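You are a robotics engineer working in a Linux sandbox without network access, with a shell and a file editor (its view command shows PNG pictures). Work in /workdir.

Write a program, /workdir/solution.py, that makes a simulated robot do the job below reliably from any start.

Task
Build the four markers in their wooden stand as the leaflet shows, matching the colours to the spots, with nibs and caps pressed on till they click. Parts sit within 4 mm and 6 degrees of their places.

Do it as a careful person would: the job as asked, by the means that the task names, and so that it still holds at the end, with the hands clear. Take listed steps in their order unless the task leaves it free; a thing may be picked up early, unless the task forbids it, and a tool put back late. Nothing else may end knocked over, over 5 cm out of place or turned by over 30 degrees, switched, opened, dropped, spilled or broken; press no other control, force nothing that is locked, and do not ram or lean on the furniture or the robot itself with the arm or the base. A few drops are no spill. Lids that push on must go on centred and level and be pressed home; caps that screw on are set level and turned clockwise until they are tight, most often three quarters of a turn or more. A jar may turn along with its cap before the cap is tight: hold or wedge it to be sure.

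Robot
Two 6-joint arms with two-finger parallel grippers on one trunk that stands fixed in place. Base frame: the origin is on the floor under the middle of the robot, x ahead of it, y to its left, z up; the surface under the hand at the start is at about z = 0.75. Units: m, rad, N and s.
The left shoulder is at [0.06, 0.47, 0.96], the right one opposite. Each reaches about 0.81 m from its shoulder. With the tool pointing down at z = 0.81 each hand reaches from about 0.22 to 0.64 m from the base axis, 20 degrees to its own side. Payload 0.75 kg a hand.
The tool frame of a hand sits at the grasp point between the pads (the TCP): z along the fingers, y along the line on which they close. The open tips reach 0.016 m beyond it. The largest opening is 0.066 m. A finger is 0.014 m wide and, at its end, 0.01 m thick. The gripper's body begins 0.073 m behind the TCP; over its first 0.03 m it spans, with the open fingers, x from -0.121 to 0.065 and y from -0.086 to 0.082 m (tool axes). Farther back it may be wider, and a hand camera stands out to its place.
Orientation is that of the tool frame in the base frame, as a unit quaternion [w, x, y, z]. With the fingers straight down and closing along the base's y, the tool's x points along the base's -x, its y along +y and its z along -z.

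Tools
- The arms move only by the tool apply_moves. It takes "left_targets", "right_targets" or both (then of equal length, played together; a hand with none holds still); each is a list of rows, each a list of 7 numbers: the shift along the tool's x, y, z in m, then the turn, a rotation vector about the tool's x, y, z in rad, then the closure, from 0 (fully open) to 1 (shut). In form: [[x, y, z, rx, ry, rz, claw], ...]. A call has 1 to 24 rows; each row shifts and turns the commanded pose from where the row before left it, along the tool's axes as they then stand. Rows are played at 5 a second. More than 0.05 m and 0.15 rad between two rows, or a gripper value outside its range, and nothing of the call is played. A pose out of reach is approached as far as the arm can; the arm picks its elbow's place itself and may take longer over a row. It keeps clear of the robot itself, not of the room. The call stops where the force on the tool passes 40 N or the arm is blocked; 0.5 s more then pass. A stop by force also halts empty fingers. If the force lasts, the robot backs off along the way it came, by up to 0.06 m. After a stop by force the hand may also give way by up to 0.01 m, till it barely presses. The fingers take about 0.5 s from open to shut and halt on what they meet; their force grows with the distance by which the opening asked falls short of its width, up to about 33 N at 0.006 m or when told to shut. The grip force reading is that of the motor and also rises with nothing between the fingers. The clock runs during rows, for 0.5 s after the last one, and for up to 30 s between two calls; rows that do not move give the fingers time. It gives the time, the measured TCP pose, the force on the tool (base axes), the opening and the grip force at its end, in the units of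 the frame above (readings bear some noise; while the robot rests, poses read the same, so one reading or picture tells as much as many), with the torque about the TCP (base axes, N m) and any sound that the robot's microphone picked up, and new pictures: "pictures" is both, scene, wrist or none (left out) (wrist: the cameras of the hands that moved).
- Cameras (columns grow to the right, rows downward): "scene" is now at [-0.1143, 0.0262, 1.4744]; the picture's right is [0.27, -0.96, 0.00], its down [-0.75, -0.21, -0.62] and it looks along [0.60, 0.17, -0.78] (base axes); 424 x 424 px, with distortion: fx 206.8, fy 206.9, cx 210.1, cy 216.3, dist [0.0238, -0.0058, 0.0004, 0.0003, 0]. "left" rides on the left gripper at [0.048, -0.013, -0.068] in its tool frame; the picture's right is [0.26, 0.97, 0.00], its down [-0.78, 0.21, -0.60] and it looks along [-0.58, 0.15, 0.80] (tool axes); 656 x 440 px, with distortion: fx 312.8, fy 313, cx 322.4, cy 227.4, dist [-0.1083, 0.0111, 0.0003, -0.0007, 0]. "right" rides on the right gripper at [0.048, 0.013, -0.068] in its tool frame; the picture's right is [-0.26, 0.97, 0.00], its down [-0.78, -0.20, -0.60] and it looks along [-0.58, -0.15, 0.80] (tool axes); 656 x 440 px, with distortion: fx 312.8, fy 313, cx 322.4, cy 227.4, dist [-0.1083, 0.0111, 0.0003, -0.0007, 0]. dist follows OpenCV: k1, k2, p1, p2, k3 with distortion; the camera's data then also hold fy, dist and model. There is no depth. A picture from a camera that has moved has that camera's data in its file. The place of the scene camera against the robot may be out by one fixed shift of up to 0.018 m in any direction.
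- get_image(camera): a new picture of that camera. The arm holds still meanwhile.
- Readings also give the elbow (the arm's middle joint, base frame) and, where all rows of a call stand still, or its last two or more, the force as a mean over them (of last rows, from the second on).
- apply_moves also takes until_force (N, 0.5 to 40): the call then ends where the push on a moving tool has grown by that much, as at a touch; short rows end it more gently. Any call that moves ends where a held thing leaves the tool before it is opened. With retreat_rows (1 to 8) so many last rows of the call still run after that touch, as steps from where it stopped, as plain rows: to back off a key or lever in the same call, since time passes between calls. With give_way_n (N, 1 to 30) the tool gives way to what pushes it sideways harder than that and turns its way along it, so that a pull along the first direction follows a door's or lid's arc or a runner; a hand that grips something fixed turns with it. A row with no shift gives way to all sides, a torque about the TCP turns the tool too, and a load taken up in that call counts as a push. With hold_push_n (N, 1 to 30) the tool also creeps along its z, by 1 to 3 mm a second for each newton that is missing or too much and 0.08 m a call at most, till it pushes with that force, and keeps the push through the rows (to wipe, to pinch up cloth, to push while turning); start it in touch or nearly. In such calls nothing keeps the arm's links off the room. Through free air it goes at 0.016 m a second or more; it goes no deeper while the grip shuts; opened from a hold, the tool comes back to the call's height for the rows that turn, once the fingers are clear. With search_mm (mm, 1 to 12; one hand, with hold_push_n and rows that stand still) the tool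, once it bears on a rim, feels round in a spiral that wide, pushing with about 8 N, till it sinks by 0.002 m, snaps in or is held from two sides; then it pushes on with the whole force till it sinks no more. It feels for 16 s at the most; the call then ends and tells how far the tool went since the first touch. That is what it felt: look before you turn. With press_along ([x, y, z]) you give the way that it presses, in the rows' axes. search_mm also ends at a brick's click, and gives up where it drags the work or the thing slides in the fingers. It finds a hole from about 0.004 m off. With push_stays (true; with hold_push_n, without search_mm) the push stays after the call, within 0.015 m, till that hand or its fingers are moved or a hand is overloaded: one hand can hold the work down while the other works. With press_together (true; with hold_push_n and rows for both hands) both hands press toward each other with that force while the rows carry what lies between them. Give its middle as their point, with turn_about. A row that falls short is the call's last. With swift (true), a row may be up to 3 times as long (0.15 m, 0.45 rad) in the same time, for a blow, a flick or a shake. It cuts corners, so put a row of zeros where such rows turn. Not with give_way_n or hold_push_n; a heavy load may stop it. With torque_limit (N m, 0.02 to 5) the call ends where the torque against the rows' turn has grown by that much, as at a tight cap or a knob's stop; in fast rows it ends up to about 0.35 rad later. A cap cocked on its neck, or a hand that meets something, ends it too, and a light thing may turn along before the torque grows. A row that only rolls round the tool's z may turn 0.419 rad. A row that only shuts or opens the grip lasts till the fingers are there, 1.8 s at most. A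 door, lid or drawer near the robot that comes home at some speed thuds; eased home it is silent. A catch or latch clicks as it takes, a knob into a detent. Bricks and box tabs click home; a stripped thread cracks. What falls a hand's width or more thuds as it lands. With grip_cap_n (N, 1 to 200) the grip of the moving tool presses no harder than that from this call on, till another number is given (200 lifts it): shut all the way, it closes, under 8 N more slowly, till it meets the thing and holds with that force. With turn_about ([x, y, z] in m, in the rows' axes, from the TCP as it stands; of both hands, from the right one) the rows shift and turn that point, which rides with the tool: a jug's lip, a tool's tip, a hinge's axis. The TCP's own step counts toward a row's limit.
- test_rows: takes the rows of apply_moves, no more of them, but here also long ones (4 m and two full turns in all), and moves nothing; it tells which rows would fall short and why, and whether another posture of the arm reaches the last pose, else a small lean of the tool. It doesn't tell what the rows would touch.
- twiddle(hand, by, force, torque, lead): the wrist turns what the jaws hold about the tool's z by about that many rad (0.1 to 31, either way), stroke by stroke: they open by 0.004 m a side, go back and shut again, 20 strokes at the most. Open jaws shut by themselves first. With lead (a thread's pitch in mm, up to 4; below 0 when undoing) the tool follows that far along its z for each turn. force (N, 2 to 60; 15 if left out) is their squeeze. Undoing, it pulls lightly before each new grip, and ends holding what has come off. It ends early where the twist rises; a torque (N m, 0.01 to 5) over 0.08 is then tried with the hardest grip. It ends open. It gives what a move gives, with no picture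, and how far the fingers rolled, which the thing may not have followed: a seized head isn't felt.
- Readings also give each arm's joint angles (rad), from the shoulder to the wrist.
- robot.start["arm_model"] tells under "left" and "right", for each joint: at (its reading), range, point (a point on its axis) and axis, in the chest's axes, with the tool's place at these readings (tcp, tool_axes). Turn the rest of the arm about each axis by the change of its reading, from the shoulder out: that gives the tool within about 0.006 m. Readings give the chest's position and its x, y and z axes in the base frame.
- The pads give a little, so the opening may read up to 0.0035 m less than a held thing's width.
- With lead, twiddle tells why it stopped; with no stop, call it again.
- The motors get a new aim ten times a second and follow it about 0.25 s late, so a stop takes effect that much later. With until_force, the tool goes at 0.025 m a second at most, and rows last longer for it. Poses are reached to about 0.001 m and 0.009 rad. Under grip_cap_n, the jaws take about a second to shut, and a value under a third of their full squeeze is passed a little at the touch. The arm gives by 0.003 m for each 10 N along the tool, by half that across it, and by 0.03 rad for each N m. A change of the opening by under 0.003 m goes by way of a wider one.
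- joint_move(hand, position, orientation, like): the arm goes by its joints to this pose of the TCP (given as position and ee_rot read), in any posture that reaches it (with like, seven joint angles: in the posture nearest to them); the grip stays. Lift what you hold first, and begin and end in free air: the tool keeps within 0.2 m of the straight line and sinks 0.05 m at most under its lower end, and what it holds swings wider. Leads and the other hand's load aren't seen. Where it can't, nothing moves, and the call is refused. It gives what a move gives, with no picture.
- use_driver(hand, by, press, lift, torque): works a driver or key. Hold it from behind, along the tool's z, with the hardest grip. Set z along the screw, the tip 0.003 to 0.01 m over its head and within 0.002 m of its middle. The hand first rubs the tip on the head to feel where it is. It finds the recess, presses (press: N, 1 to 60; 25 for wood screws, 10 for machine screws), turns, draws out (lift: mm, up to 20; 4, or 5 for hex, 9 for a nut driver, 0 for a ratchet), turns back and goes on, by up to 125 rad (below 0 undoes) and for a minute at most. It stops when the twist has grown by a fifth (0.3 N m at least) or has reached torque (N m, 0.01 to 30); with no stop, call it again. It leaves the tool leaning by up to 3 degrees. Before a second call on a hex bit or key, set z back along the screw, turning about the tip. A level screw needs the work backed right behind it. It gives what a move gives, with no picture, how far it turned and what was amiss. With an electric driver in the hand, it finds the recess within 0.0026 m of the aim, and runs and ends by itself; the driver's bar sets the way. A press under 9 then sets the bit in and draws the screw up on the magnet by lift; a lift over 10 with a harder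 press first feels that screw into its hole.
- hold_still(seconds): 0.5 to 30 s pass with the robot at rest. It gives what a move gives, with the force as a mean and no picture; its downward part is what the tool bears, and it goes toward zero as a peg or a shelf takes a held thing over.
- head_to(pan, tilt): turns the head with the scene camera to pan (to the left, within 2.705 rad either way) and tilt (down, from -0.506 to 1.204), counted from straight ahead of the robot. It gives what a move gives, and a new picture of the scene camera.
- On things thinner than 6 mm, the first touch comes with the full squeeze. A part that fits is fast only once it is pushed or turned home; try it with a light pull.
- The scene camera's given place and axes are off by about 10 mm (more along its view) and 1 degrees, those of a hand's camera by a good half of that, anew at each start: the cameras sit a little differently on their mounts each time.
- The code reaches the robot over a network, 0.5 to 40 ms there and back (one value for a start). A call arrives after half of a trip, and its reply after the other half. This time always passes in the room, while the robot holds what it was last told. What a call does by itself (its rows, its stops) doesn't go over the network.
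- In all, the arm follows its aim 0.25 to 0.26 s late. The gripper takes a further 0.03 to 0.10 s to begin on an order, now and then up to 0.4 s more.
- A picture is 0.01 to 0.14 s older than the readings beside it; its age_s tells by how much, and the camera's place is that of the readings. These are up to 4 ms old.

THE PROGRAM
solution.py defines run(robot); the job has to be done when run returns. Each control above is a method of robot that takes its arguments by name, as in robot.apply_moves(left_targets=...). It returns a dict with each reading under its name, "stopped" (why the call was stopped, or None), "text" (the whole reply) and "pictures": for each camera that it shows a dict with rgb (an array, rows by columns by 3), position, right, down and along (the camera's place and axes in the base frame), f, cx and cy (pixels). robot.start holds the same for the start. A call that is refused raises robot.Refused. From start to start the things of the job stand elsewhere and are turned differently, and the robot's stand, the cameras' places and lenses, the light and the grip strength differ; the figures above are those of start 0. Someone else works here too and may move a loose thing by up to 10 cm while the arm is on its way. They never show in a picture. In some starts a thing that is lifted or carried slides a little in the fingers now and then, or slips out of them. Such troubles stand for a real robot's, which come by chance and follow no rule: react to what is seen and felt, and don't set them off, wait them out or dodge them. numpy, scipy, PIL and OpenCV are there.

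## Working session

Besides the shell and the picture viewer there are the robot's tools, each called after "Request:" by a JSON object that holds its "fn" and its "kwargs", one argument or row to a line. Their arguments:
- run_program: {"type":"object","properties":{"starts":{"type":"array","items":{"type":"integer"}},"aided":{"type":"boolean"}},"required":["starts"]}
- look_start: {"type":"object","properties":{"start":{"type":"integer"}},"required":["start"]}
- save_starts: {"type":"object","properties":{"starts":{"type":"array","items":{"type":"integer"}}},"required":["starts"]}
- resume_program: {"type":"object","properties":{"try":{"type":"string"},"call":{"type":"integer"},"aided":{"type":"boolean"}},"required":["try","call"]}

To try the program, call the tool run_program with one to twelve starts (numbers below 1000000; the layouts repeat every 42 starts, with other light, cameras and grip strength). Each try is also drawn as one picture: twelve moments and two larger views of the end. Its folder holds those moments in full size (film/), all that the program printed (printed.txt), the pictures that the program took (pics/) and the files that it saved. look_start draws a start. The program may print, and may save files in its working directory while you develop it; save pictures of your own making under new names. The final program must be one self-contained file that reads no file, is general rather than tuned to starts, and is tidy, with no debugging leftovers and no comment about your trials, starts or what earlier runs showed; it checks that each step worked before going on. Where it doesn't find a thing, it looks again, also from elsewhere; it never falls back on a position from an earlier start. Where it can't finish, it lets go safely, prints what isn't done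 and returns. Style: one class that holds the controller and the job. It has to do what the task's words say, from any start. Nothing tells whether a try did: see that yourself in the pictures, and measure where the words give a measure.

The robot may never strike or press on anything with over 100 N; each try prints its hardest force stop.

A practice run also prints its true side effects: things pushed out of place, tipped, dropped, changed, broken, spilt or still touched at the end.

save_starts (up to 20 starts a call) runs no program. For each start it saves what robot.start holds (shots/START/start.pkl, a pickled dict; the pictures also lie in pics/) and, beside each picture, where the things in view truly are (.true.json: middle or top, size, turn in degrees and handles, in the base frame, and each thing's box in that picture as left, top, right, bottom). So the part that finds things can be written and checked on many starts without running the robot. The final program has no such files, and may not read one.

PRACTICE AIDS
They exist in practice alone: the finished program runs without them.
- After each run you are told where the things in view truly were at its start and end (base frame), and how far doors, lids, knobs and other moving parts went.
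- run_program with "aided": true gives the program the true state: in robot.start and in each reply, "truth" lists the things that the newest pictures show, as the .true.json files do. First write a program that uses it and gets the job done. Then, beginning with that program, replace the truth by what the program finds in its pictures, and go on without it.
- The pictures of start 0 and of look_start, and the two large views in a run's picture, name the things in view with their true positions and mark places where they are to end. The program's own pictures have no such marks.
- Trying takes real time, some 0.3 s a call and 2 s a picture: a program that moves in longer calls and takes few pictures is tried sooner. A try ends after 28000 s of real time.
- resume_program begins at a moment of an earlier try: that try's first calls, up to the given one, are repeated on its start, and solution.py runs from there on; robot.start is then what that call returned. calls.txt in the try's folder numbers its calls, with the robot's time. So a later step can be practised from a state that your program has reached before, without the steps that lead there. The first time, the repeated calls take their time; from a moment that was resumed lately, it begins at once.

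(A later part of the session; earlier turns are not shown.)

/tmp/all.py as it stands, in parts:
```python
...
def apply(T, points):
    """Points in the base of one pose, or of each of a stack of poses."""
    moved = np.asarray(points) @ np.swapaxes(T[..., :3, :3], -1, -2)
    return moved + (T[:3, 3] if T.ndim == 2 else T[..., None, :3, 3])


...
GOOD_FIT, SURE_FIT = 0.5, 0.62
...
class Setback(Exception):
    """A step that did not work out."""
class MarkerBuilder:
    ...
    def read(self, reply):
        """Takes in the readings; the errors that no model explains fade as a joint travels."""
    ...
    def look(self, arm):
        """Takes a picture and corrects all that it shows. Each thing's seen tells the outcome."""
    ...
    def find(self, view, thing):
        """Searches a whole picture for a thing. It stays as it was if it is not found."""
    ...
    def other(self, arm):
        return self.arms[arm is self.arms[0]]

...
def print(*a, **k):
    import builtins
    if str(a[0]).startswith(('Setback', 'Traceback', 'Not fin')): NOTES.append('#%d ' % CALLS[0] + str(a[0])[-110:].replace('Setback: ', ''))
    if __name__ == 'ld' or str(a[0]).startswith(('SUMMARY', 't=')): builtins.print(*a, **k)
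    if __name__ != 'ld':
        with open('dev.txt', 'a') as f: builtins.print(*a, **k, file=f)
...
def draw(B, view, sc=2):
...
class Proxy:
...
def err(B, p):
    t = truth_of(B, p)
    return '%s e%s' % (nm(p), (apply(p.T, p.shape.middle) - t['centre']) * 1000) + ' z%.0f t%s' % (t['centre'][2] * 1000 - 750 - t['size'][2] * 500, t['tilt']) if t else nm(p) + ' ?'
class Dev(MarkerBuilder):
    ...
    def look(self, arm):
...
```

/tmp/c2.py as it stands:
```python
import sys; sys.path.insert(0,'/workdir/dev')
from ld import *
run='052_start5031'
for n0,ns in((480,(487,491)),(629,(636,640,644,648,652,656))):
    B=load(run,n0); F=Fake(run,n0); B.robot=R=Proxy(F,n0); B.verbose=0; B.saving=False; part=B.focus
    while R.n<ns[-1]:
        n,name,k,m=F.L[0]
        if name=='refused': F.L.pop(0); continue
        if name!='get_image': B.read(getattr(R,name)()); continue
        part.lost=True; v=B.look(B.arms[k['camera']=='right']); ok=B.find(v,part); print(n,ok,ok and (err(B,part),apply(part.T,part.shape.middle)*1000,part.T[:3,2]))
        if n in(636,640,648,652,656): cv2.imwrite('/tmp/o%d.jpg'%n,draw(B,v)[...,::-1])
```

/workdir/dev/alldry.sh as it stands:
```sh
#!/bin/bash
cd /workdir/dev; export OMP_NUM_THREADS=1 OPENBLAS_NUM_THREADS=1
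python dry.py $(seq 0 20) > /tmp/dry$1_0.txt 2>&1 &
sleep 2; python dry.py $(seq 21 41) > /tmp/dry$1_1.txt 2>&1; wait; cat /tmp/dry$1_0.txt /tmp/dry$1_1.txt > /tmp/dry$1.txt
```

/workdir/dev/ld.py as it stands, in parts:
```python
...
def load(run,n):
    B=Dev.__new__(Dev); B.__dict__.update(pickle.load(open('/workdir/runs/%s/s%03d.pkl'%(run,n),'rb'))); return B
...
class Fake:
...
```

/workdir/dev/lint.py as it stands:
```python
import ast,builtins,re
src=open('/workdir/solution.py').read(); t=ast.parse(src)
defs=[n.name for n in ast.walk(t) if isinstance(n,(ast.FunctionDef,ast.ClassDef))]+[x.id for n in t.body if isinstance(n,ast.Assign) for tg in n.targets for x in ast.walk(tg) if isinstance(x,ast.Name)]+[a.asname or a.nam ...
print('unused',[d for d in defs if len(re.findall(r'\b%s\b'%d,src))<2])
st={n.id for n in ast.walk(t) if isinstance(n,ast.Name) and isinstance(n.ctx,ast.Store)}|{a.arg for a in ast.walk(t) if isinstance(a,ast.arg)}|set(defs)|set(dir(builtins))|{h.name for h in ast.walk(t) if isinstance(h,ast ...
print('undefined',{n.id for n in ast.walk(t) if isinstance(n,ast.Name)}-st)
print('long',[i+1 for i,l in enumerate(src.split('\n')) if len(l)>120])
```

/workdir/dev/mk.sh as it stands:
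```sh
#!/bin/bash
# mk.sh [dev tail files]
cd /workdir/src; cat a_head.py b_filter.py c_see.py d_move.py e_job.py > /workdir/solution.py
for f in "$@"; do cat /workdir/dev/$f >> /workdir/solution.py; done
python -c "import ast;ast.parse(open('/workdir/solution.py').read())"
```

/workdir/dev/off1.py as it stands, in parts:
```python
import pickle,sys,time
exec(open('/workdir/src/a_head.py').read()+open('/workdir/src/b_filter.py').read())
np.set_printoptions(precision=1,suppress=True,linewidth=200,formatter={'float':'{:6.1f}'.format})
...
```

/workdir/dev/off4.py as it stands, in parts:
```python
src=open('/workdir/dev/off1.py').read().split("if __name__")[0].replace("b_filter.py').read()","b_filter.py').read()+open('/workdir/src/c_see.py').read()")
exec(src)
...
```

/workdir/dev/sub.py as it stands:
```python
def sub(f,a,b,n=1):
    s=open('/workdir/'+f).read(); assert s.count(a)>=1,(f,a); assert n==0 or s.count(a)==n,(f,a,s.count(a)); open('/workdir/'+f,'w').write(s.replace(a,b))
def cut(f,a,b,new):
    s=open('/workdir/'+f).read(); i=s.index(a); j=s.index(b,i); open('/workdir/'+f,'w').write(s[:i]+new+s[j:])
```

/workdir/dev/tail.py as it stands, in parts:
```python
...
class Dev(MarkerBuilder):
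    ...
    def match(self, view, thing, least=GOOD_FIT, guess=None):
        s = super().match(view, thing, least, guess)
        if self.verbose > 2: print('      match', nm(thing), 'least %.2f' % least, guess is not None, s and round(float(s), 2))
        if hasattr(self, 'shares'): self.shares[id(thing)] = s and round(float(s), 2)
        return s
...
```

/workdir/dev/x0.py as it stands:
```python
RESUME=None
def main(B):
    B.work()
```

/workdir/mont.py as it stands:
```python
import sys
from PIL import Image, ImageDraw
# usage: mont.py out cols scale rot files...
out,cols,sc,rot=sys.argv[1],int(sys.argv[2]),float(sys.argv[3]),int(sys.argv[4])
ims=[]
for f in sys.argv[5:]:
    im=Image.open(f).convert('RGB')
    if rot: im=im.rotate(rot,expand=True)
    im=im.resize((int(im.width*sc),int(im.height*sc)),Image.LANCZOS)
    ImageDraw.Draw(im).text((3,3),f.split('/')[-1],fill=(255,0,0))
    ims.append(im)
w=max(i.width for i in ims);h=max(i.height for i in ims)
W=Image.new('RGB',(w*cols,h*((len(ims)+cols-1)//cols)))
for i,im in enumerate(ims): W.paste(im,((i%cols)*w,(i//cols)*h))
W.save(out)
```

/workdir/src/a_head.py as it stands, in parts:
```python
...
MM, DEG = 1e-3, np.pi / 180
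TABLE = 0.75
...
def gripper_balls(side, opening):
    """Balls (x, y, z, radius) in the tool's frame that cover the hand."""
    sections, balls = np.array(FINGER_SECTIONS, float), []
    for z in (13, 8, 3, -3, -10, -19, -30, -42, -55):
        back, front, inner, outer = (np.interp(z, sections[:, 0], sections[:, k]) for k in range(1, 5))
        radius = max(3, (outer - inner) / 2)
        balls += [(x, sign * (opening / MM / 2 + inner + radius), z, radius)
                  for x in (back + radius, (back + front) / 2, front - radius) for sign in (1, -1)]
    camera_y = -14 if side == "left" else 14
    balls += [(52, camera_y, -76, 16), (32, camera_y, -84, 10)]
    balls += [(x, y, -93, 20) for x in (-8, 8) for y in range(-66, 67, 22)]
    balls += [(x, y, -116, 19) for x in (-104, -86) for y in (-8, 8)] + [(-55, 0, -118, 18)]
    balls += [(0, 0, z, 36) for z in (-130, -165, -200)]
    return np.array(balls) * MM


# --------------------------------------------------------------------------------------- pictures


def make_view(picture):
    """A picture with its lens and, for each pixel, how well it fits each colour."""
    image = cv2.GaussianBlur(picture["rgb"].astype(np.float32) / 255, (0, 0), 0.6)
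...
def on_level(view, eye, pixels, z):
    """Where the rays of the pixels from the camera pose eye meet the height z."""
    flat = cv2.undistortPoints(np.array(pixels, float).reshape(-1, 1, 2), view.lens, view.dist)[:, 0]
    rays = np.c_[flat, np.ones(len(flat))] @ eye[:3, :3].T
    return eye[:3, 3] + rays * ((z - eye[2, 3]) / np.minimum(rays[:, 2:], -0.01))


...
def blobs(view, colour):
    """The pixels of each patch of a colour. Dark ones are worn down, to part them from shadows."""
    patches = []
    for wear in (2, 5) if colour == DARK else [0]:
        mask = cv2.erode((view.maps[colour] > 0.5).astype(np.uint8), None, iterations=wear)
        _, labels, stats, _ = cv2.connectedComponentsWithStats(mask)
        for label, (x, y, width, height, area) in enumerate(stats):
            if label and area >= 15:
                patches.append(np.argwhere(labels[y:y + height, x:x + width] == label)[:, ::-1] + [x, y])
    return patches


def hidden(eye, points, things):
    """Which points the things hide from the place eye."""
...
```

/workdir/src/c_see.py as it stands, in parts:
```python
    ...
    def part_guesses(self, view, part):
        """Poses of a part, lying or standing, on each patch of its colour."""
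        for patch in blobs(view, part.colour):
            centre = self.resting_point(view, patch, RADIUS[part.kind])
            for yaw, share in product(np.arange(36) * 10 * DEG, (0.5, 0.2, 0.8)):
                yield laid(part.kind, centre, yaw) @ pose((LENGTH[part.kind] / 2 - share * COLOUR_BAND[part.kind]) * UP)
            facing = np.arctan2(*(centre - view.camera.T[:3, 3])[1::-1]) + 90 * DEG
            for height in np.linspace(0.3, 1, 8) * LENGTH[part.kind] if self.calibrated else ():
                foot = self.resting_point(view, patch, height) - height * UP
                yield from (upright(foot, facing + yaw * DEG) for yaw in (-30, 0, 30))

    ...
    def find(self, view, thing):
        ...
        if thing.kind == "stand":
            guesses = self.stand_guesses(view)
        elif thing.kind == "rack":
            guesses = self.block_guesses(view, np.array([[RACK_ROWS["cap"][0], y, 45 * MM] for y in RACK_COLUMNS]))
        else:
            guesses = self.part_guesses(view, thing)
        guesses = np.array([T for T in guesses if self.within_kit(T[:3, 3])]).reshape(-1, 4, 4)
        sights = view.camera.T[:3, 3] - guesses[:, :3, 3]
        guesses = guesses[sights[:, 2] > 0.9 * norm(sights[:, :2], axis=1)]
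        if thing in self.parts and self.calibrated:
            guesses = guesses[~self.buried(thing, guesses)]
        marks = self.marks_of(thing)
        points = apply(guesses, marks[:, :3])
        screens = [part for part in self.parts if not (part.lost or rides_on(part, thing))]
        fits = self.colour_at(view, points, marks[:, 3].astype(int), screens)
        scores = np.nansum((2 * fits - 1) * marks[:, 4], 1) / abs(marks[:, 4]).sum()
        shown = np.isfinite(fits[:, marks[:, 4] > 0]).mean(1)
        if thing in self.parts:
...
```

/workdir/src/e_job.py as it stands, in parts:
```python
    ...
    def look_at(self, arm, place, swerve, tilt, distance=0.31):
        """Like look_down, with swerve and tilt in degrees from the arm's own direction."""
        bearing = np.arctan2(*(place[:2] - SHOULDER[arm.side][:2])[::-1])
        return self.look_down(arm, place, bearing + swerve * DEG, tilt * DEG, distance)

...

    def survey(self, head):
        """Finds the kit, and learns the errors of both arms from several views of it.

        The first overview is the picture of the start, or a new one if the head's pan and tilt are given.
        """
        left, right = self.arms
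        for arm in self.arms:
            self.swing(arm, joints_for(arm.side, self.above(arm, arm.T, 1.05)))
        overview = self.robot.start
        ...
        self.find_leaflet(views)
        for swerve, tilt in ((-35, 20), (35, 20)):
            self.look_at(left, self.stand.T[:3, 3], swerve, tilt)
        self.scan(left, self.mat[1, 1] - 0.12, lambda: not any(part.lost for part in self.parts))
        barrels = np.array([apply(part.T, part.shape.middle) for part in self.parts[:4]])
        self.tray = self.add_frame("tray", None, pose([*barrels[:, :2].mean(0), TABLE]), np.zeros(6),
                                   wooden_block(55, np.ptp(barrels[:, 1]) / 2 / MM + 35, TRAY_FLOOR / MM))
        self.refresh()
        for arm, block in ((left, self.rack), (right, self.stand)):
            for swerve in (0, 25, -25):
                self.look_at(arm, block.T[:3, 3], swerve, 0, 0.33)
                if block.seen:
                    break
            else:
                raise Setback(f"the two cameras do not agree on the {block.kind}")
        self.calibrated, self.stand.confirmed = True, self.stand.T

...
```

```bash
cd /workdir/dev; python - <<'E'
from sub import *
sub('src/a_head.py','''    """Balls (x, y, z, radius) in the tool's frame that cover the hand."""''','''    """Balls (x, y, z, radius) in the tool's frame that cover the hand and the pinch between the fingers' roots."""''')
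sub('src/a_head.py','''        balls += [(x, sign * (opening / MM / 2 + inner + radius), z, radius)
                  for x in (back + radius, (back + front) / 2, front - radius) for sign in (1, -1)]
''','''        balls += [(x, sign * (opening / MM / 2 + inner + radius), z, radius)
                  for x in (back + radius, (back + front) / 2, front - radius) for sign in (1, -1, 0)[:2 + (z < -25)]]
''')
cut('src/e_job.py','''        for arm, block in ((left, self.rack), (right, self.stand)):''','''        self.calibrated, self.stand.confirmed''','''        self.cross_check()
''')
sub('src/e_job.py','''    def survey(self, head):''','''    def cross_check(self):
        """Ties the arms together: each looks at the block that the other one has found."""
        pending = list(zip(self.arms, (self.rack, self.stand)))
        for swerve in (0, 25, -25):
            for arm, block in pending[:]:
                self.look_at(arm, block.T[:3, 3], swerve, 0, 0.33)
                if block.seen:
                    pending.remove((arm, block))
        if pending:
            raise Setback(f"the two cameras do not agree on the {pending[0][1].kind}")

    def survey(self, head):''')
sub('src/c_see.py','''        guesses = guesses[sights[:, 2] > 0.9 * norm(sights[:, :2], axis=1)]
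''','''        least_slope = 0.9 if thing.lost or thing in self.parts else 0.5
        guesses = guesses[sights[:, 2] > least_slope * norm(sights[:, :2], axis=1)]
''')
E
grep -n "look\|SEARCH" ../runs/056_start5037/dev.txt | sed -n '/SEARCH #355/,+22p' | cut -c1-110; cat rs.py
```

```text
137:SEARCH #355 pucart
138: #358 look r jump[-0.9 1.3 -0.3] RY SY n4 miss [] pucart e[127.7 -37.1 22.0] z-17 t90 shNone stan e[2.7 -2
139: #362 look r jump[-0.4 -0.0 -0.9] RY S? n5 miss [] pucart e[127.7 -37.2 22.1] z-17 t90 shNone stan e[2.6 -
140: #366 look r jump[-0.2 0.2 -0.4] RY SY n9 miss [] pucart e[127.7 -37.2 22.1] z-17 t90 shNone stan e[2.7 -2
141: #370 look r jump[-0.1 0.2 -0.0] RY S? n4 miss [] pucart e[127.6 -37.2 22.1] z-17 t90 shNone stan e[2.7 -2
142: #374 look r jump[-0.1 -0.1 -0.2] RY SY n9 miss [] pucart e[127.6 -37.2 22.1] z-17 t90 shNone stan e[2.7 -
143: #378 look r jump[-0.3 0.2 -0.2] RY S? n6 miss [] pucart e[127.6 -37.3 22.1] z-17 t90 shNone stan e[2.7 -2
144: #383 look l jump[0.0 -0.4 -0.1] RY SY n10 miss [] pucart e[127.6 -37.3 22.1] z-17 t90 shNone stan e[2.9 -
145: #387 look l jump[0.1 0.6 -0.5] RY SY n6 miss [] pucart e[127.6 -37.3 22.1] z-17 t90 shNone stan e[2.8 -2.
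146: #391 look l jump[0.3 -0.2 0.2] R? SY n5 miss [] pucart e[127.6 -37.3 22.1] z-17 t90 shNone stan e[2.8 -2.
147: #395 look l jump[-0.3 0.6 -0.7] R? SY n5 miss [] pucart e[127.5 -37.2 22.1] z-17 t90 shNone stan e[2.7 -2
148: #399 look l jump[0.0 0.0 0.0] R? S? n0 miss [] pucart e[127.5 -37.2 22.1] z-17 t90 shNone stan e[2.7 -2.5
149: #403 look l jump[-0.5 0.1 -0.5] R? SY n0 miss ['pubarr'] pucart e[127.5 -37.2 22.1] z-17 t90 shNone stan 
150: #407 look l jump[0.0 0.0 0.0] R? S? n0 miss [] pucart e[127.5 -37.2 22.1] z-17 t90 shNone stan e[2.7 -2.5
151: #411 look l jump[0.0 0.0 0.0] R? S? n0 miss [] pucart e[127.5 -37.2 22.1] z-17 t90 shNone stan e[2.7 -2.5
152: #416 look r jump[0.0 0.3 -0.3] RY SY n8 miss [] pucart e[127.5 -37.2 22.1] z-17 t90 shNone stan e[2.7 -2.
153: #420 look r jump[-0.2 0.7 0.3] RY S? n4 miss [] pucart e[127.4 -37.3 22.1] z-17 t90 shNone stan e[2.6 -2.
154: #424 look r jump[-0.1 -0.5 -0.4] RY SY n9 miss [] pucart e[127.4 -37.2 22.1] z-17 t90 shNone stan e[2.6 -
155: #428 look r jump[-0.1 0.2 0.0] RY S? n6 miss [] pucart e[127.4 -37.3 22.1] z-17 t90 shNone stan e[2.6 -2.
156: #433 look l jump[0.0 -0.2 0.4] RY SY n9 miss [] pucart e[127.4 -37.3 22.1] z-17 t90 shNone stan e[2.7 -2.
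159:SEARCH #435 pucart
160: #441 look r jump[-0.3 0.4 -0.2] RY SY n5 miss [] pucart e[127.4 -37.3 22.1] z-17 t90 shNone stan e[2.7 -2
161: #445 look r jump[-0.2 0.0 -0.3] RY S? n5 miss [] pucart e[127.4 -37.3 22.1] z-17 t90 shNone stan e[2.7 -2
# replays the survey pictures of runs with the current vision code
from ld import *
V=int(os.environ.get('V',0))
for run in sys.argv[1:]:
    F=Fake(run); R=Proxy(F); B=Dev(R); B.verbose=V; B.saving=False; B.overlay=lambda n:bool(os.environ.get('O'))
    B.add_kit(); B.mat=B.find_mat(loadpic('/workdir/runs/%s/pics/000_scene.png'%run))
    views=[]; out=[]; t0=time.process_time()
    while F.L and len(views)<int(os.environ.get('N',14)):
        n,name,k,m=F.L[0]
        if name=='refused': F.L.pop(0); continue
        if name=='head_to': B.mat=B.find_mat(R.head_to()['pictures']['scene']); continue
        if name!='get_image': B.read(getattr(R,name)()); continue
        arm=B.arms[k['camera']=='right']; v=B.look(arm); views.append(v)
        B.discover(v)
        if len(views)>=2 and not(B.leaflet or B.stand.lost or B.rack.lost): B.find_leaflet(views)
        out.append(arm.side[0]+':'+'R'*bool(B.rack.seen)+'S'*bool(B.stand.seen)+'-'+''.join(nm(p)[0] for p in [B.stand,B.rack]+B.parts[:4] if p.lost)+('' if B.hole_colours else 'H')+('P' if any(p.colour==VIVID for p in B.parts) else ''))
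    print(run,' '.join(out),'cpu %.0f'%(time.process_time()-t0)); print('    ',' '.join(err(B,p).split(' z')[0] for p in [B.stand]+B.parts[:5]), 'sd',np.sqrt(np.diag(B.covariance)[B.stand.slots][:2])*1000)
    if os.environ.get('RES'):
        for v in views:
            if norm(v.eye[:3,3]-B.stand.T[:3,3])>.45: continue
            e=visible_edges(v,v.eye,B.stand,[]); 
            if len(e.points)<50: continue
            find_edges(v,e,3); er,w,J=edge_errors(v,inv(v.eye)@B.stand.T,e,1.5); g=norm(J[:,:2],axis=1)
            P=e.points*1000; hole=(abs(P[:,1]-8)<12)&(abs(P[:,0])<95); spot=e.colours==VIVID; out=~hole&~spot
            print('   ',' '.join('%s %.2f (%.2f)'%(n,np.average((er/g*1000)[m],weights=w[m]+1e-9),w[m].mean()) for n,m in (('hole',hole),('spot',spot),('out',out)) if m.any()))
```

```bash
cat /tmp/dryA_0.txt /tmp/dryA_1.txt | cut -c1-210; nproc; top -bn1 | head -12 | tail -6
```

```text
0 moves 16 l60 l60 l70 l70 l25 l45 r55 r55 l25 l35 r45 r55 l25 l25 l35 r55 77s []
1 moves 16 l60 l60 l60 l60 l25 l25 l25 l25 l25 l25 l35 l35 l25 l25 l25 l25 79s []
2 moves 16 l60 l70 l60 l60 l35 r45 l45 r55 l35 l35 r35 r45 l25 l25 l35 r60 72s []
3 moves 17 l80 l60 l80 l80> l20 r25 r25 r35 r55 r35 r25 l25 r35 r25 r35 r45 r25 86s []
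4 moves 18 l80> l20 l80> l20 l60 l60 r25 l25 l55 r25 r35 r35 l35 l25 l25 r25 l25 r25 61s []
5 moves 17 l60 l80> l20 l60 l70 r25 l25 r25 r55 l25 r35 r35 l35 l25 l25 r25 r25 60s []
6 moves 18 l60 l60 l70 l70 r45 r55 r60 r25> l55 r45 l45 r60 r55 l35 r25> l45 r60 r55 96s []
7 moves 16 l60 l60 l60 l60 r25 r25 r25 r25 l35 r35 r35 r35 l25 r25 r25 r35 57s []
8 moves 16 l60 l60 l60 l80 l25 l25 l35 r45 l25 l25 l25 r35 l25 l25 l25 l35 41s []
9 moves 16 l60 l60 l60 l60 l25 l25 l35 r45 l25 l25 l25 l55 l25 l25 l25 r35 47s []
10 moves 16 l60 l60 l60 l60 r25 r25 r25 r45 r35 r35 r35 l25 l25 r25 r25 r25 42s []
11 moves 16 l60 l60 l60 l60 r25 l25 r25 r35 r35 l35 l35 r35 l25 l25 r35 r35 44s []
12 moves 16 l60 l60 l60 l60 r25 r25 l35 r55 r35 r35 l35 l55 l25 r25 l35 r25 44s []
13 moves 16 l60 l60 l70 l60 l35 l45 r45 r45 l35 l35 r45 r45 l25 l35 r45 r45 61s []
14 moves 17 l60 l60 l80 l70 l35 l45 r45 r25> l35 l25 l35 r45 l35 l25 l35 l35 l45 95s []
15 moves 16 l60 l60 l60 l60 l25 l25 l25 l35 l25 l25 l25 l35 l25 l25 l25 l25 84s []
16 moves 16 l70 l70 l60 l60 r25 l25 r35 l55 r35 l25 l35 r35 l25 l25 r25 l35 70s []
17 moves 17 l70 l80 l80> l35 l60 r25 r25 r35 r35 r35 r35 r35 r35 r35 r35 r25 r35 66s []
21 moves 16 l60 l60 l70 l70 l25 r25 r35 r55 r35 l25 l35 r45 l25 l25 r35 l35 79s []
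22 moves 16 l60 l60 l70 l70 l25 l45 l55 r60 l25 l35 r55 r60 l25 l25 l35 r60 70s []
23 moves 16 l70 l60 l80 l70 r25 r25 r35 r45 r45 r35 r35 r25 r25 r25 r45 r35 72s []
24 moves 17 l60 l70 l80> l20 l70 r45 r45 r55 r60 r35 r45 r55 l55 l35 r45 r45 r55 86s []
25 moves 16 l60 l60 l60 l60 l25 r25 r35 l45 l25 l35 r35 r35 l25 l25 r35 r35 42s []
26 moves 16 l60 l70 l70 l80 r35 r45 r45 r55 r35 r35 r45 r55 r35 r45 r45 r55 36s []
27 moves 18 l70 l70 l60 l60 l45 r25> l45 r55 r60 l35 r55 l35 r25> l35 l35 l35 l45 r55 81s []
28 moves 16 l60 l60 l60 l60 r25 r25 r35 r55 l35 r35 r35 r25 r25 l35 r25 r35 73s []
29 moves 17 l80> r20 l70 l70 l70 r25 r25 r25 r35 r35 r35 r25 r25 r25 r25 r25 l35 57s []
30 moves 18 l80> r20 l80> l20 l60 l80 r25 r25 r25 r35 r35 r35 r25 r25 r25 l25 r25 r25 64s []
31 moves 16 l60 l80 l60 l70 l25 r35 l35 r35 l35 l35 r35 r35 l25 l25 r35 r35 45s []
32 moves 16 l60 l60 l60 l70 l25 l45 l55 r60 l25 l35 l35 r60 l25 r45 l45 l25 41s []
33 moves 16 l60 l60 l80 l60 r25 r25 r25 l35 r25 r25 l25 l35 r25 r25 r45 r25 49s []
34 moves 17 l80> l20 l60 l80 l80 r35 r35 l35 r35 l35 r35 r35 r35 l25 r35 r35 r35 60s []
35 moves 17 l60 l60 l70> l20 l60 l25 l25 l25 l35 l25 l25 l25 l35 l25 l25 l25 l25 110s ['NOVIEW blbarr']
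36 moves 16 l60 l60 l60 l70 l25 l25 l35 r35 l25 l25 l35 r35 l25 l25 l25 l35 85s []
37 moves 17 l70 l80 l80> l35 l60 r35 r35 r45 r55 r35 r45 r45 r35 l35 r35 r45 r35 74s []
38 moves 18 l80> r50 l80> l35 l80 l70 r45 r45 r45 r45 r35 r45 r35 r45 r45 r35 r45 r45 77s []
2
  PID USER      PR  NI    VIRT    RES    SHR S  %CPU  %MEM     TIME+ COMMAND
 7303 agent     20   0  427356 115712  46512 R 100.0   2.8  19:19.97 python3.13
 7299 agent     20   0  426708 115128  46584 R  96.7   2.8  19:28.35 python3.13
    1 root      10 -10   67928  13360   9936 S   4.8   0.3   3:04.19 process_a+
    2 root      20   0       0      0      0 S   0.0   0.0   0:00.00 kthreadd
    3 root      20   0       0      0      0 S   0.0   0.0   0:00.00 pool_work+
```

```bash
cd /workdir/dev; cat > /tmp/c6.py <<'E'
import sys; sys.path.insert(0,'/workdir/dev')
from ld import *
run,n0,n1=sys.argv[1],int(sys.argv[2]),int(sys.argv[3]); V=int(os.environ.get('V',0))
B=load(run,n0); F=Fake(run,n0); B.robot=R=Proxy(F,n0); B.verbose=0; B.saving=False; part=B.focus
om=Dev.match
def m(self,view,thing,least=GOOD_FIT,guess=None):
    s=om(self,view,thing,least,guess)
    if guess is not None and thing is part and DBG: print('   guess',apply(guess,thing.shape.middle)*1000,guess[:3,2],'least %.2f'%least,s)
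    return s
Dev.match=m; DBG=0
while R.n<n1:
    n,name,k,mm=F.L[0]
    if name=='refused': F.L.pop(0); continue
    if name!='get_image': B.read(getattr(R,name)()); continue
    part.lost=True; v=B.look(B.arms[k['camera']=='right'])
    DBG=V; ok=B.find(v,part); DBG=0
    print(n,k['camera'],ok,ok and (err(B,part),part.T[:3,2]))
    cv2.imwrite('/tmp/o%d.jpg'%n,draw(B,v)[...,::-1])
E
V=1 python /tmp/c6.py 056_start5037 352 383; cd ..; python mont.py /tmp/m.jpg 3 0.45 0 /tmp/o358.jpg /tmp/o362.jpg /tmp/o366.jpg /tmp/o370.jpg /tmp/o374.jpg /tmp/o378.jpg
```

```text
   guess [465.4 -166.2 821.7] [0.0 0.0 1.0] least inf 0.3408304918450513
   guess [465.4 -166.2 821.7] [0.0 0.0 1.0] least 0.59 0.3408304918450513
358 right False False
362 right False False
366 right False False
370 right False False
374 right False False
378 right False False
383 left False False
```

View /tmp/m.jpg

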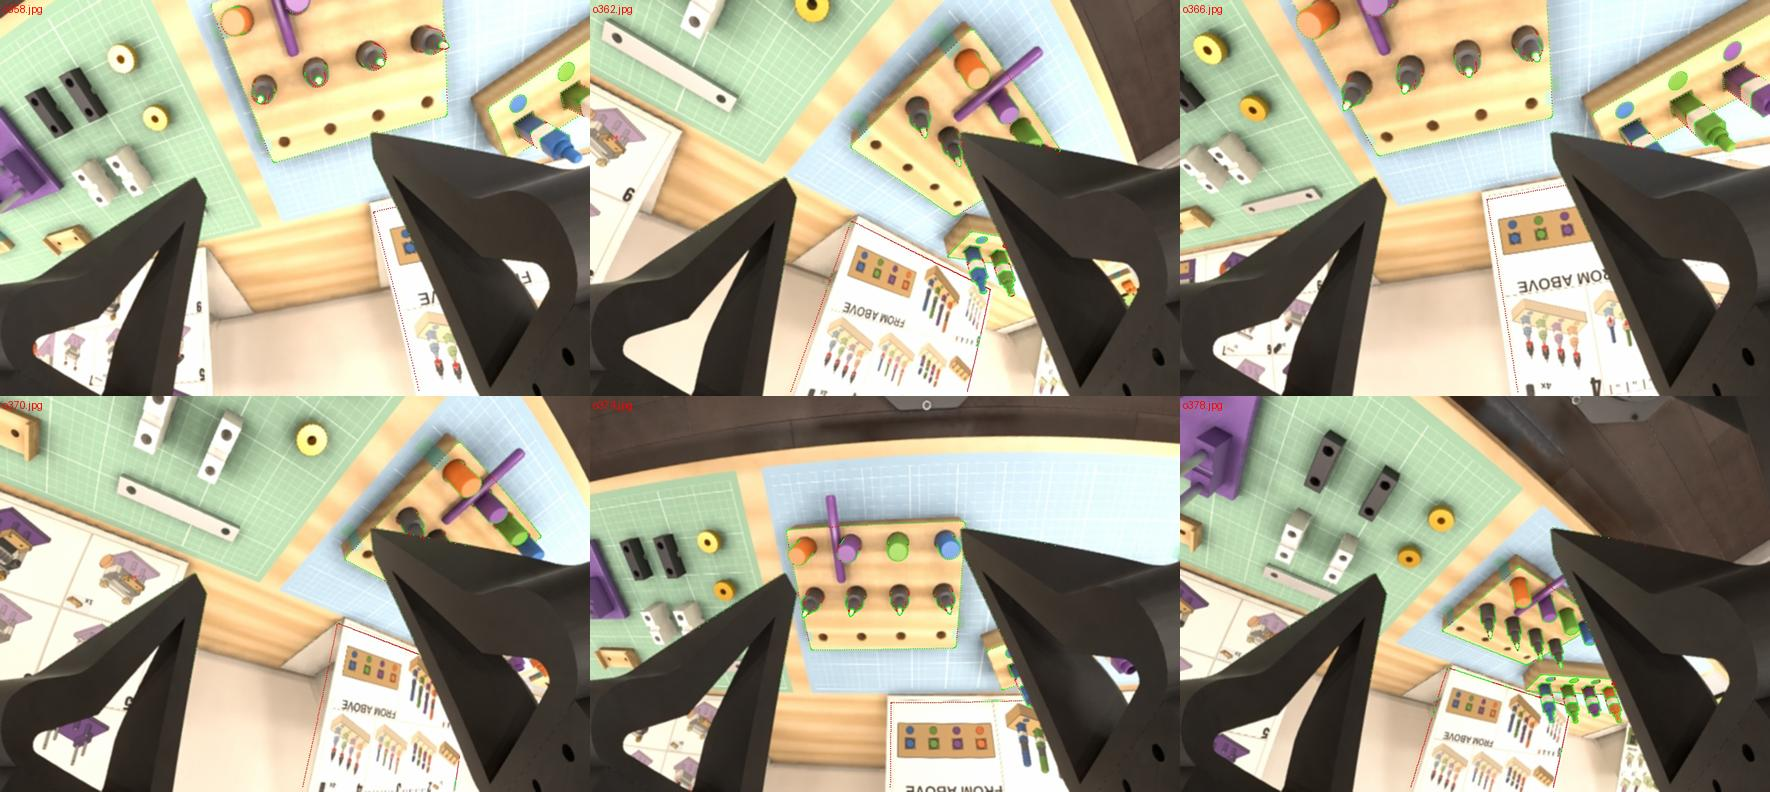

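```bash
cd /workdir/dev; python - <<'E'
from sub import *
sub('src/c_see.py','''        """Poses of a part, lying or standing, on each patch of its colour."""
        for patch in blobs(view, part.colour):
            centre''','''        """Poses of a part, lying or standing, on each patch of its colour that no other part explains."""
        others = [other for other in self.parts if other.colour == part.colour and not (other.lost or other is part)]
        for patch in blobs(view, part.colour):
            patch = patch[~hidden(view.camera.T[:3, 3], on_level(view, view.camera.T, patch, TABLE), others)]
            if len(patch) < LEAST_PATCH:
                continue
            centre''')
sub('src/a_head.py','if label and area >= 15:','if label and area >= LEAST_PATCH:')
sub('src/a_head.py','''-- pictures

''','''-- pictures

LEAST_PATCH = 15

''')
E
V=1 python /tmp/c6.py 056_start5037 352 383; python /tmp/c2.py
```

```text
   guess [469.3 -169.8 821.7] [0.0 0.0 1.0] least inf 0.3970361713163096
   guess [466.6 -168.0 821.7] [0.0 0.0 1.0] least inf 0.3177920754789194
   guess [469.3 -169.8 821.7] [0.0 0.0 1.0] least 0.53 0.3970361713163096
358 right False False
   guess [442.0 -170.3 779.7] [1.0 -0.0 0.0] least inf 0.8363456186583451
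   guess [442.0 -170.3 779.7] [-1.0 0.0 0.0] least inf 0.8366209455320951
   guess [442.0 -170.3 779.7] [-1.0 0.0 0.0] least 0.59 0.8366209455320951
362 right True ('pucart e[2.5 -1.0 -0.1] z-17 t90', array([-1.0, -0.0, 0.0]))
366 right False False
   guess [440.3 -169.6 779.7] [1.0 -0.0 0.0] least inf 0.833500320916053
   guess [440.3 -169.6 779.7] [-1.0 0.0 0.0] least inf 0.83232897267347
   guess [440.3 -169.6 779.7] [1.0 -0.0 0.0] least 0.56 0.833500320916053
370 right True ('pucart e[2.3 -1.0 -0.3] z-17 t90', array([1.0, 0.0, -0.0]))
374 right False False
   guess [446.7 -168.6 779.7] [1.0 0.2 0.0] least inf 0.7330843574545017
   guess [446.7 -168.6 779.7] [1.0 0.2 0.0] least 0.64 0.7330843574545017
378 right True ('pucart e[-17.4 2.5 -3.8] z-17 t90', array([1.0, 0.1, -0.1]))
383 left False False
487 True ('nib e[0.5 3.0 -0.9] z-18 t108', array([414.5, 0.0, 758.1]), array([-1.0, 0.2, -0.2]))
491 False False
636 False False
640 False False
644 True ('nib e[1.0 3.1 -1.7] z-18 t108', array([415.0, 0.1, 757.3]), array([-1.0, 0.2, -0.2]))
648 True ('nib e[1.5 9.6 -5.7] z-18 t108', array([415.5, 6.6, 753.3]), array([-0.9, 0.3, -0.3]))
652 False False
656 False False
```

```bash
cd /workdir/dev; N=10 python rs.py 056_start5162; (./alldry.sh B > /dev/null 2>&1 &)
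```

```text
056_start5162 r:R-sopgbH r:R-sopgbH r:R-sopgbH l:S-opgb l:S-opgb l:S-opb l:S- l:RS- l:RS- l:RS- cpu 14
     stan e[12.5 -5.9 -0.1] orbarr e[12.3 -4.5 0.2] pubarr e[12.1 -4.5 0.2] grbarr e[12.7 -5.3 0.3] blbarr e[12.2 -4.3 0.2] orcap e[11.4 -5.8 0.2] sd [0.9 1.4]
```

```bash
cd /workdir/dev; ./mk.sh; python lint.py; ./mk.sh tail.py x0.py
```

```text
unused ['run', '__init__', 'ORANGE', 'PURPLE', 'GREEN', 'BLUE']
undefined set()
long []
```

Request:
{"fn": "run_program", "kwargs": {
  "starts": [5162,5037,5020,5064],
  "aided": true
}}

```text
start 5162: the program ran to its end; ended at 1178 s after 749 calls; force stops 0; side effects: none; picture: runs/057_start5162/film.png
truly, at the start (base frame, m): marker stand middle [0.57, -0.004, 0.768], turned 138.0 degrees; orange marker barrel middle [0.511, 0.211, 0.775], turned -89.0 degrees; orange ink cartridge middle [0.57, -0.205, 0.802], turned -90.0 degrees; purple marker barrel middle [0.512, 0.325, 0.775], turned -90.0 degrees; purple ink cartridge middle [0.57, -0.305, 0.802], turned -90.0 degrees; green marker barrel middle [0.512, 0.175, 0.775], turned -90.0 degrees; green ink cartridge middle [0.57, -0.155, 0.802], turned -90.0 degrees; blue marker barrel middle [0.51, 0.282, 0.775], turned -92.0 degrees; blue ink cartridge middle [0.57, -0.255, 0.802], turned -90.0 degrees; marker nib middle [0.51, -0.155, 0.797], turned -90.0 degrees; orange round cap middle [0.45, -0.305, 0.789], turned -90.0 degrees; marker nib middle [0.51, -0.205, 0.797], turned -90.0 degrees; purple round cap middle [0.45, -0.255, 0.789], turned -90.0 degrees; marker nib middle [0.51, -0.255, 0.797], turned -90.0 degrees; green round cap middle [0.45, -0.205, 0.789], turned -90.0 degrees; marker nib middle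 [0.51, -0.305, 0.797], turned -90.0 degrees
truly, at the end (base frame, m): marker stand middle [0.571, -0.006, 0.768], turned 138.0 degrees; orange marker barrel middle [0.627, -0.066, 0.802], turned 138.0 degrees; purple marker barrel middle [0.586, -0.03, 0.802], turned -132.0 degrees; green marker barrel middle [0.546, 0.006, 0.802], turned -132.0 degrees; blue marker barrel middle [0.506, 0.042, 0.802], turned -132.0 degrees; marker nib middle [0.627, -0.066, 0.865], turned -147.0 degrees; orange round cap middle [0.627, -0.066, 0.883], turned 168.0 degrees; marker nib middle [0.586, -0.03, 0.865], turned -163.0 degrees; purple round cap middle [0.586, -0.03, 0.883], turned -178.0 degrees; marker nib middle [0.506, 0.042, 0.865], turned -147.0 degrees; green round cap middle [0.546, 0.006, 0.883], turned 18.0 degrees; marker nib middle [0.546, 0.006, 0.865], turned -177.0 degrees; blue round cap middle [0.506, 0.042, 0.883], turned 3.0 degrees; wooden pumpkin middle [0.46, 0.54, 0.775], turned -90.0 degrees; wooden pumpkin middle [0.46, 0.48, 0.775], turned -90.0 degrees; bearing cap middle [0.455, -0.55, 0.759], turned -90.0 degrees
SUMMARY ['#104 the orange barrel or its seat has shifted', '#115 the stand is not where it was']
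t=1178 calls=749 cpu=263

start 5037: the program ran to its end; ended at 1322 s after 843 calls; force stops 0; side effects: none; picture: runs/057_start5037/film.png
truly, at the start (base frame, m): marker stand middle [0.576, 0.118, 0.768], turned -66.0 degrees; orange marker barrel middle [0.515, 0.324, 0.775], turned -92.0 degrees; orange ink cartridge middle [0.57, -0.105, 0.802], turned -90.0 degrees; purple marker barrel middle [0.508, 0.423, 0.775], turned -91.0 degrees; purple ink cartridge middle [0.57, -0.205, 0.802], turned -90.0 degrees; green marker barrel middle [0.507, 0.267, 0.775], turned -92.0 degrees; blue marker barrel middle [0.507, 0.378, 0.775], turned -89.0 degrees; blue ink cartridge middle [0.57, -0.155, 0.802], turned -90.0 degrees; marker nib middle [0.51, -0.055, 0.797], turned -90.0 degrees; orange round cap middle [0.45, -0.205, 0.789], turned -90.0 degrees; marker nib middle [0.51, -0.105, 0.797], turned -90.0 degrees; purple round cap middle [0.45, -0.155, 0.789], turned -90.0 degrees; marker nib middle [0.51, -0.155, 0.797], turned -90.0 degrees; green round cap middle [0.45, -0.105, 0.789], turned -90.0 degrees; marker nib middle [0.51, -0.205, 0.797], turned -90.0 degrees; blue round cap middle [0.45, -0.055, 0.789], turned -90.0 degrees
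truly, at the end (base frame, m): marker stand middle [0.579, 0.117, 0.768], turned -66.0 degrees; orange marker barrel middle [0.554, 0.194, 0.802], turned -156.0 degrees; purple marker barrel middle [0.576, 0.144, 0.802], turned -67.0 degrees; green marker barrel middle [0.598, 0.095, 0.802], turned -156.0 degrees; blue marker barrel middle [0.619, 0.045, 0.802], turned -156.0 degrees; marker nib middle [0.554, 0.194, 0.865], turned -96.0 degrees; orange round cap middle [0.554, 0.194, 0.883], turned -157.0 degrees; marker nib middle [0.598, 0.095, 0.865], turned -6.0 degrees; purple round cap middle [0.576, 0.144, 0.883], turned -51.0 degrees; marker nib middle [0.576, 0.144, 0.865], turned 9.0 degrees; green round cap middle [0.598, 0.095, 0.883], turned -21.0 degrees; marker nib middle [0.619, 0.045, 0.865], turned -125.0 degrees; blue round cap middle [0.619, 0.045, 0.883], turned -51.0 degrees; wooden pumpkin middle [0.46, 0.58, 0.775], turned -90.0 degrees; wooden pumpkin middle [0.46, 0.64, 0.775], turned -90.0 degrees; crimper frame middle [0.483, -0.585, 0.803], turned -90.0 degrees
SUMMARY []
t=1322 calls=843 cpu=339

start 5020: the program ran to its end; ended at 968 s after 642 calls; force stops 0; side effects: none; picture: runs/057_start5020/film.png
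truly, at the start (base frame, m): marker stand middle [0.482, 0.161, 0.768], turned 148.0 degrees; orange marker barrel middle [0.458, 0.361, 0.775], turned -89.0 degrees; orange ink cartridge middle [0.52, -0.055, 0.802], turned -90.0 degrees; purple marker barrel middle [0.46, 0.484, 0.775], turned -94.0 degrees; purple ink cartridge middle [0.52, -0.155, 0.802], turned -90.0 degrees; green marker barrel middle [0.462, 0.325, 0.775], turned -90.0 degrees; blue marker barrel middle [0.461, 0.431, 0.775], turned -89.0 degrees; blue ink cartridge middle [0.52, -0.105, 0.802], turned -90.0 degrees; marker nib middle [0.46, -0.005, 0.797], turned -90.0 degrees; orange round cap middle [0.4, -0.155, 0.789], turned -90.0 degrees; marker nib middle [0.46, -0.055, 0.797], turned -90.0 degrees; purple round cap middle [0.4, -0.105, 0.789], turned -90.0 degrees; marker nib middle [0.46, -0.105, 0.797], turned -90.0 degrees; green round cap middle [0.4, -0.055, 0.789], turned -90.0 degrees; marker nib middle [0.46, -0.155, 0.797], turned -90.0 degrees; blue round cap middle [0.4, -0.005, 0.789], turned -90.0 degrees
truly, at the end (base frame, m): marker stand middle [0.483, 0.161, 0.768], turned 148.0 degrees; orange marker barrel middle [0.548, 0.111, 0.802], turned -122.0 degrees; purple marker barrel middle [0.502, 0.139, 0.802], turned -122.0 degrees; green marker barrel middle [0.456, 0.168, 0.802], turned -122.0 degrees; blue marker barrel middle [0.41, 0.197, 0.802], turned -122.0 degrees; orange round cap middle [0.548, 0.111, 0.883], turned -79.0 degrees; marker nib middle [0.502, 0.139, 0.865], turned -62.0 degrees; purple round cap middle [0.502, 0.139, 0.883], turned -137.0 degrees; green round cap middle [0.456, 0.168, 0.883], turned -61.0 degrees; blue round cap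 middle [0.41, 0.197, 0.883], turned -61.0 degrees; wooden pumpkin middle [0.41, 0.63, 0.775], turned -90.0 degrees; crimper frame middle [0.433, -0.535, 0.803], turned -90.0 degrees; wooden pumpkin middle [0.41, 0.69, 0.775], turned -90.0 degrees; hand wheel middle [0.39, -0.726, 0.78], turned -131.0 degrees; plywood ghost middle [0.5, 0.62, 0.788], turned -90.0 degrees; bearing cap middle [0.405, -0.4, 0.759], turned -90.0 degrees
SUMMARY []
t=968 calls=642 cpu=202

start 5064: the program ran to its end; ended at 1030 s after 669 calls; force stops 0; side effects: none; picture: runs/057_start5064/film.png
truly, at the start (base frame, m): marker stand middle [0.46, 0.12, 0.768], turned -10.0 degrees; orange marker barrel middle [0.458, 0.276, 0.775], turned -90.0 degrees; orange ink cartridge middle [0.52, -0.155, 0.802], turned -90.0 degrees; purple marker barrel middle [0.463, 0.375, 0.775], turned -81.0 degrees; purple ink cartridge middle [0.52, -0.255, 0.802], turned -90.0 degrees; green marker barrel middle [0.455, 0.221, 0.775], turned -91.0 degrees; green ink cartridge middle [0.52, -0.105, 0.802], turned -90.0 degrees; blue marker barrel middle [0.465, 0.314, 0.775], turned -92.0 degrees; blue ink cartridge middle [0.52, -0.205, 0.802], turned -90.0 degrees; marker nib middle [0.46, -0.105, 0.797], turned -90.0 degrees; orange round cap middle [0.4, -0.255, 0.789], turned -90.0 degrees; marker nib middle [0.46, -0.155, 0.797], turned -90.0 degrees; purple round cap middle [0.4, -0.205, 0.789], turned -90.0 degrees; marker nib middle [0.46, -0.205, 0.797], turned -90.0 degrees; green round cap middle [0.4, -0.155, 0.789], turned -90.0 degrees; marker nib middle [0.46, -0.255, 0.797], turned -90.0 degrees
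truly, at the end (base frame, m): marker stand middle [0.462, 0.119, 0.768], turned -10.0 degrees; orange marker barrel middle [0.384, 0.141, 0.802], turned -100.0 degrees; purple marker barrel middle [0.437, 0.132, 0.802], turned -100.0 degrees; green marker barrel middle [0.49, 0.122, 0.802], turned 170.0 degrees; blue marker barrel middle [0.543, 0.112, 0.802], turned -100.0 degrees; orange round cap middle [0.384, 0.141, 0.883], turned 170.0 degrees; marker nib middle [0.49, 0.122, 0.865], turned -130.0 degrees; purple round cap middle [0.437, 0.132, 0.883], turned -42.0 degrees; marker nib middle [0.437, 0.132, 0.865], turned -147.0 degrees; green round cap middle [0.49, 0.122, 0.883], turned 20.0 degrees; marker nib middle [0.384, 0.141, 0.865], turned -160.0 degrees; blue round cap middle [0.543, 0.112, 0.883], turned -71.0 degrees; wooden pumpkin middle [0.41, 0.53, 0.775], turned -90.0 degrees; wooden pumpkin middle [0.41, 0.59, 0.775], turned -90.0 degrees; bearing cap middle [0.405, -0.5, 0.759], turned -90.0 degrees; plywood gravestone middle [0.458, 0.602, 0.779], turned -90.0 degrees
SUMMARY []
t=1030 calls=669 cpu=228
```

```bash
cat /tmp/dryB_0.txt /tmp/dryB_1.txt > /tmp/b.txt; python - <<'E'
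import re
A={l.split()[0]:re.sub(r' \d+s ',' ',l.strip()) for l in open('/tmp/dryA.txt')}
n=0
for l in open('/tmp/b.txt'):
    n+=1; k=l.split()[0]; b=re.sub(r' \d+s ',' ',l.strip())
    if A.get(k)!=b: print('A',A.get(k)); print('B',b)
print(n)
E
```

```text
A 0 moves 16 l60 l60 l70 l70 l25 l45 r55 r55 l25 l35 r45 r55 l25 l25 l35 r55 []
B 0 moves 16 l70 l60 l60 l70 l25 l45 r55 r55 l25 l35 r55 r55 l25 l25 l35 r55 []
A 1 moves 16 l60 l60 l60 l60 l25 l25 l25 l25 l25 l25 l35 l35 l25 l25 l25 l25 []
B 1 moves 16 l60 l60 l60 l60 l25 l25 l25 l25 l25 l25 l25 l35 l25 l25 l25 l25 []
A 2 moves 16 l60 l70 l60 l60 l35 r45 l45 r55 l35 l35 r35 r45 l25 l25 l35 r60 []
B 2 moves 16 l70 l60 l60 l60 l35 r45 l45 r55 l35 l35 r35 r45 l25 l25 l35 r60 []
A 3 moves 17 l80 l60 l80 l80> l20 r25 r25 r35 r55 r35 r25 l25 r35 r25 r35 r45 r25 []
B 3 moves 17 l80 l60 l80 l80> l20 r25 r25 r35 r55 r35 r25 l25 r25 r25 r45 r25 r35 []
A 4 moves 18 l80> l20 l80> l20 l60 l60 r25 l25 l55 r25 r35 r35 l35 l25 l25 r25 l25 r25 []
B 4 moves 18 l80> l20 l60 l80> l20 l60 r25 l25 l55 r25 r35 r35 l25 l35 l25 r25 l25 r25 []
A 6 moves 18 l60 l60 l70 l70 r45 r55 r60 r25> l55 r45 l45 r60 r55 l35 r25> l45 r60 r55 []
B 6 moves 18 l60 l60 l70 l60 r45 r55 r60 r25> l55 r45 l45 r60 r55 l35 r25> l45 r60 r55 []
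A 10 moves 16 l60 l60 l60 l60 r25 r25 r25 r45 r35 r35 r35 l25 l25 r25 r25 r25 []
B 10 moves 16 l60 l60 l60 l60 r25 r25 r25 r45 r35 r35 r25 l35 l25 r25 r25 r25 []
A 13 moves 16 l60 l60 l70 l60 l35 l45 r45 r45 l35 l35 r45 r45 l25 l35 r45 r45 []
B 13 moves 16 l70 l60 l60 l60 l35 l45 r45 r45 l35 l35 r45 r45 l25 l35 r45 r45 []
A 16 moves 16 l70 l70 l60 l60 r25 l25 r35 l55 r35 l25 l35 r35 l25 l25 r25 l35 []
B 16 moves 16 l70 l70 l60 l60 r25 l25 r35 l55 r35 l25 l35 r25 l25 l25 r25 l35 []
A 17 moves 17 l70 l80 l80> l35 l60 r25 r25 r35 r35 r35 r35 r35 r35 r35 r35 r25 r35 []
B 17 moves 16 l70 l70 l60 l70 r25 r25 r35 r35 r35 r35 r35 r35 r25 r35 r25 r35 []
A 18 moves 16 l60 l60 l80 l60 l25 l25 r35 r55 l25 l25 l35 r45 l25 l25 l25 l35 []
B 18 moves 16 l60 l80 l60 l60 l25 l25 r35 r55 l25 l25 l35 r45 l25 l25 l25 l35 []
A 21 moves 16 l60 l60 l70 l70 l25 r25 r35 r55 r35 l25 l35 r45 l25 l25 r35 l35 []
B 21 moves 16 l70 l60 l60 l70 l25 r25 r35 r55 r35 l25 l35 r45 l25 l25 r25 l35 []
A 22 moves 16 l60 l60 l70 l70 l25 l45 l55 r60 l25 l35 r55 r60 l25 l25 l35 r60 []
B 22 moves 16 l70 l60 l70 l60 l25 l45 l55 r60 l35 l35 r55 l35 l25 l25 l35 r60 []
A 26 moves 16 l60 l70 l70 l80 r35 r45 r45 r55 r35 r35 r45 r55 r35 r45 r45 r55 []
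B 26 moves 16 l70 l60 l80 l70 r35 r45 r45 r55 r35 r35 r45 r55 r35 r45 r45 r55 []
A 27 moves 18 l70 l70 l60 l60 l45 r25> l45 r55 r60 l35 r55 l35 r25> l35 l35 l35 l45 r55 []
B 27 moves 18 l70 l60 l60 l70 l45 r25> l45 r55 r60 l35 r55 l35 r25> l35 l35 l35 l45 r55 []
A 30 moves 18 l80> r20 l80> l20 l60 l80 r25 r25 r25 r35 r35 r35 r25 r25 r25 l25 r25 r25 []
B 30 moves 18 l80> r20 l60 l80> l20 l80 r25 r25 r25 r35 r35 r35 r25 r25 r25 l25 r25 r25 []
A 31 moves 16 l60 l80 l60 l70 l25 r35 l35 r35 l35 l35 r35 r35 l25 l25 r35 r35 []
B 31 moves 16 l80 l60 l60 l70 l25 r35 l35 r35 l35 l35 r35 r35 l25 l25 r35 r35 []
A 32 moves 16 l60 l60 l60 l70 l25 l45 l55 r60 l25 l35 l35 r60 l25 r45 l45 l25 []
B 32 moves 17 l60 l60 l60 l70 l25 r60 l45 l55 l25 l35 l35 r25> l25 l25 l25 l35 r45 []
A 33 moves 16 l60 l60 l80 l60 r25 r25 r25 l35 r25 r25 l25 l35 r25 r25 r45 r25 []
B 33 moves 16 l60 l80 l60 l60 r25 r25 r25 l35 r25 r25 l25 l35 r25 r25 r45 r25 []
A 37 moves 17 l70 l80 l80> l35 l60 r35 r35 r45 r55 r35 r45 r45 r35 l35 r35 r45 r35 []
B 37 moves 17 l80 l80> l35 l60 l70 r35 r35 r45 r55 r35 r45 r45 r35 l35 r35 r45 r35 []
A 38 moves 18 l80> r50 l80> l35 l80 l70 r45 r45 r45 r45 r35 r45 r35 r45 r45 r35 r45 r45 []
B 38 moves 18 l80> r50 l80 l80> l35 l70 r35 r45 r45 r45 r35 r45 r35 r45 r45 r35 r45 r45 []
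37
```

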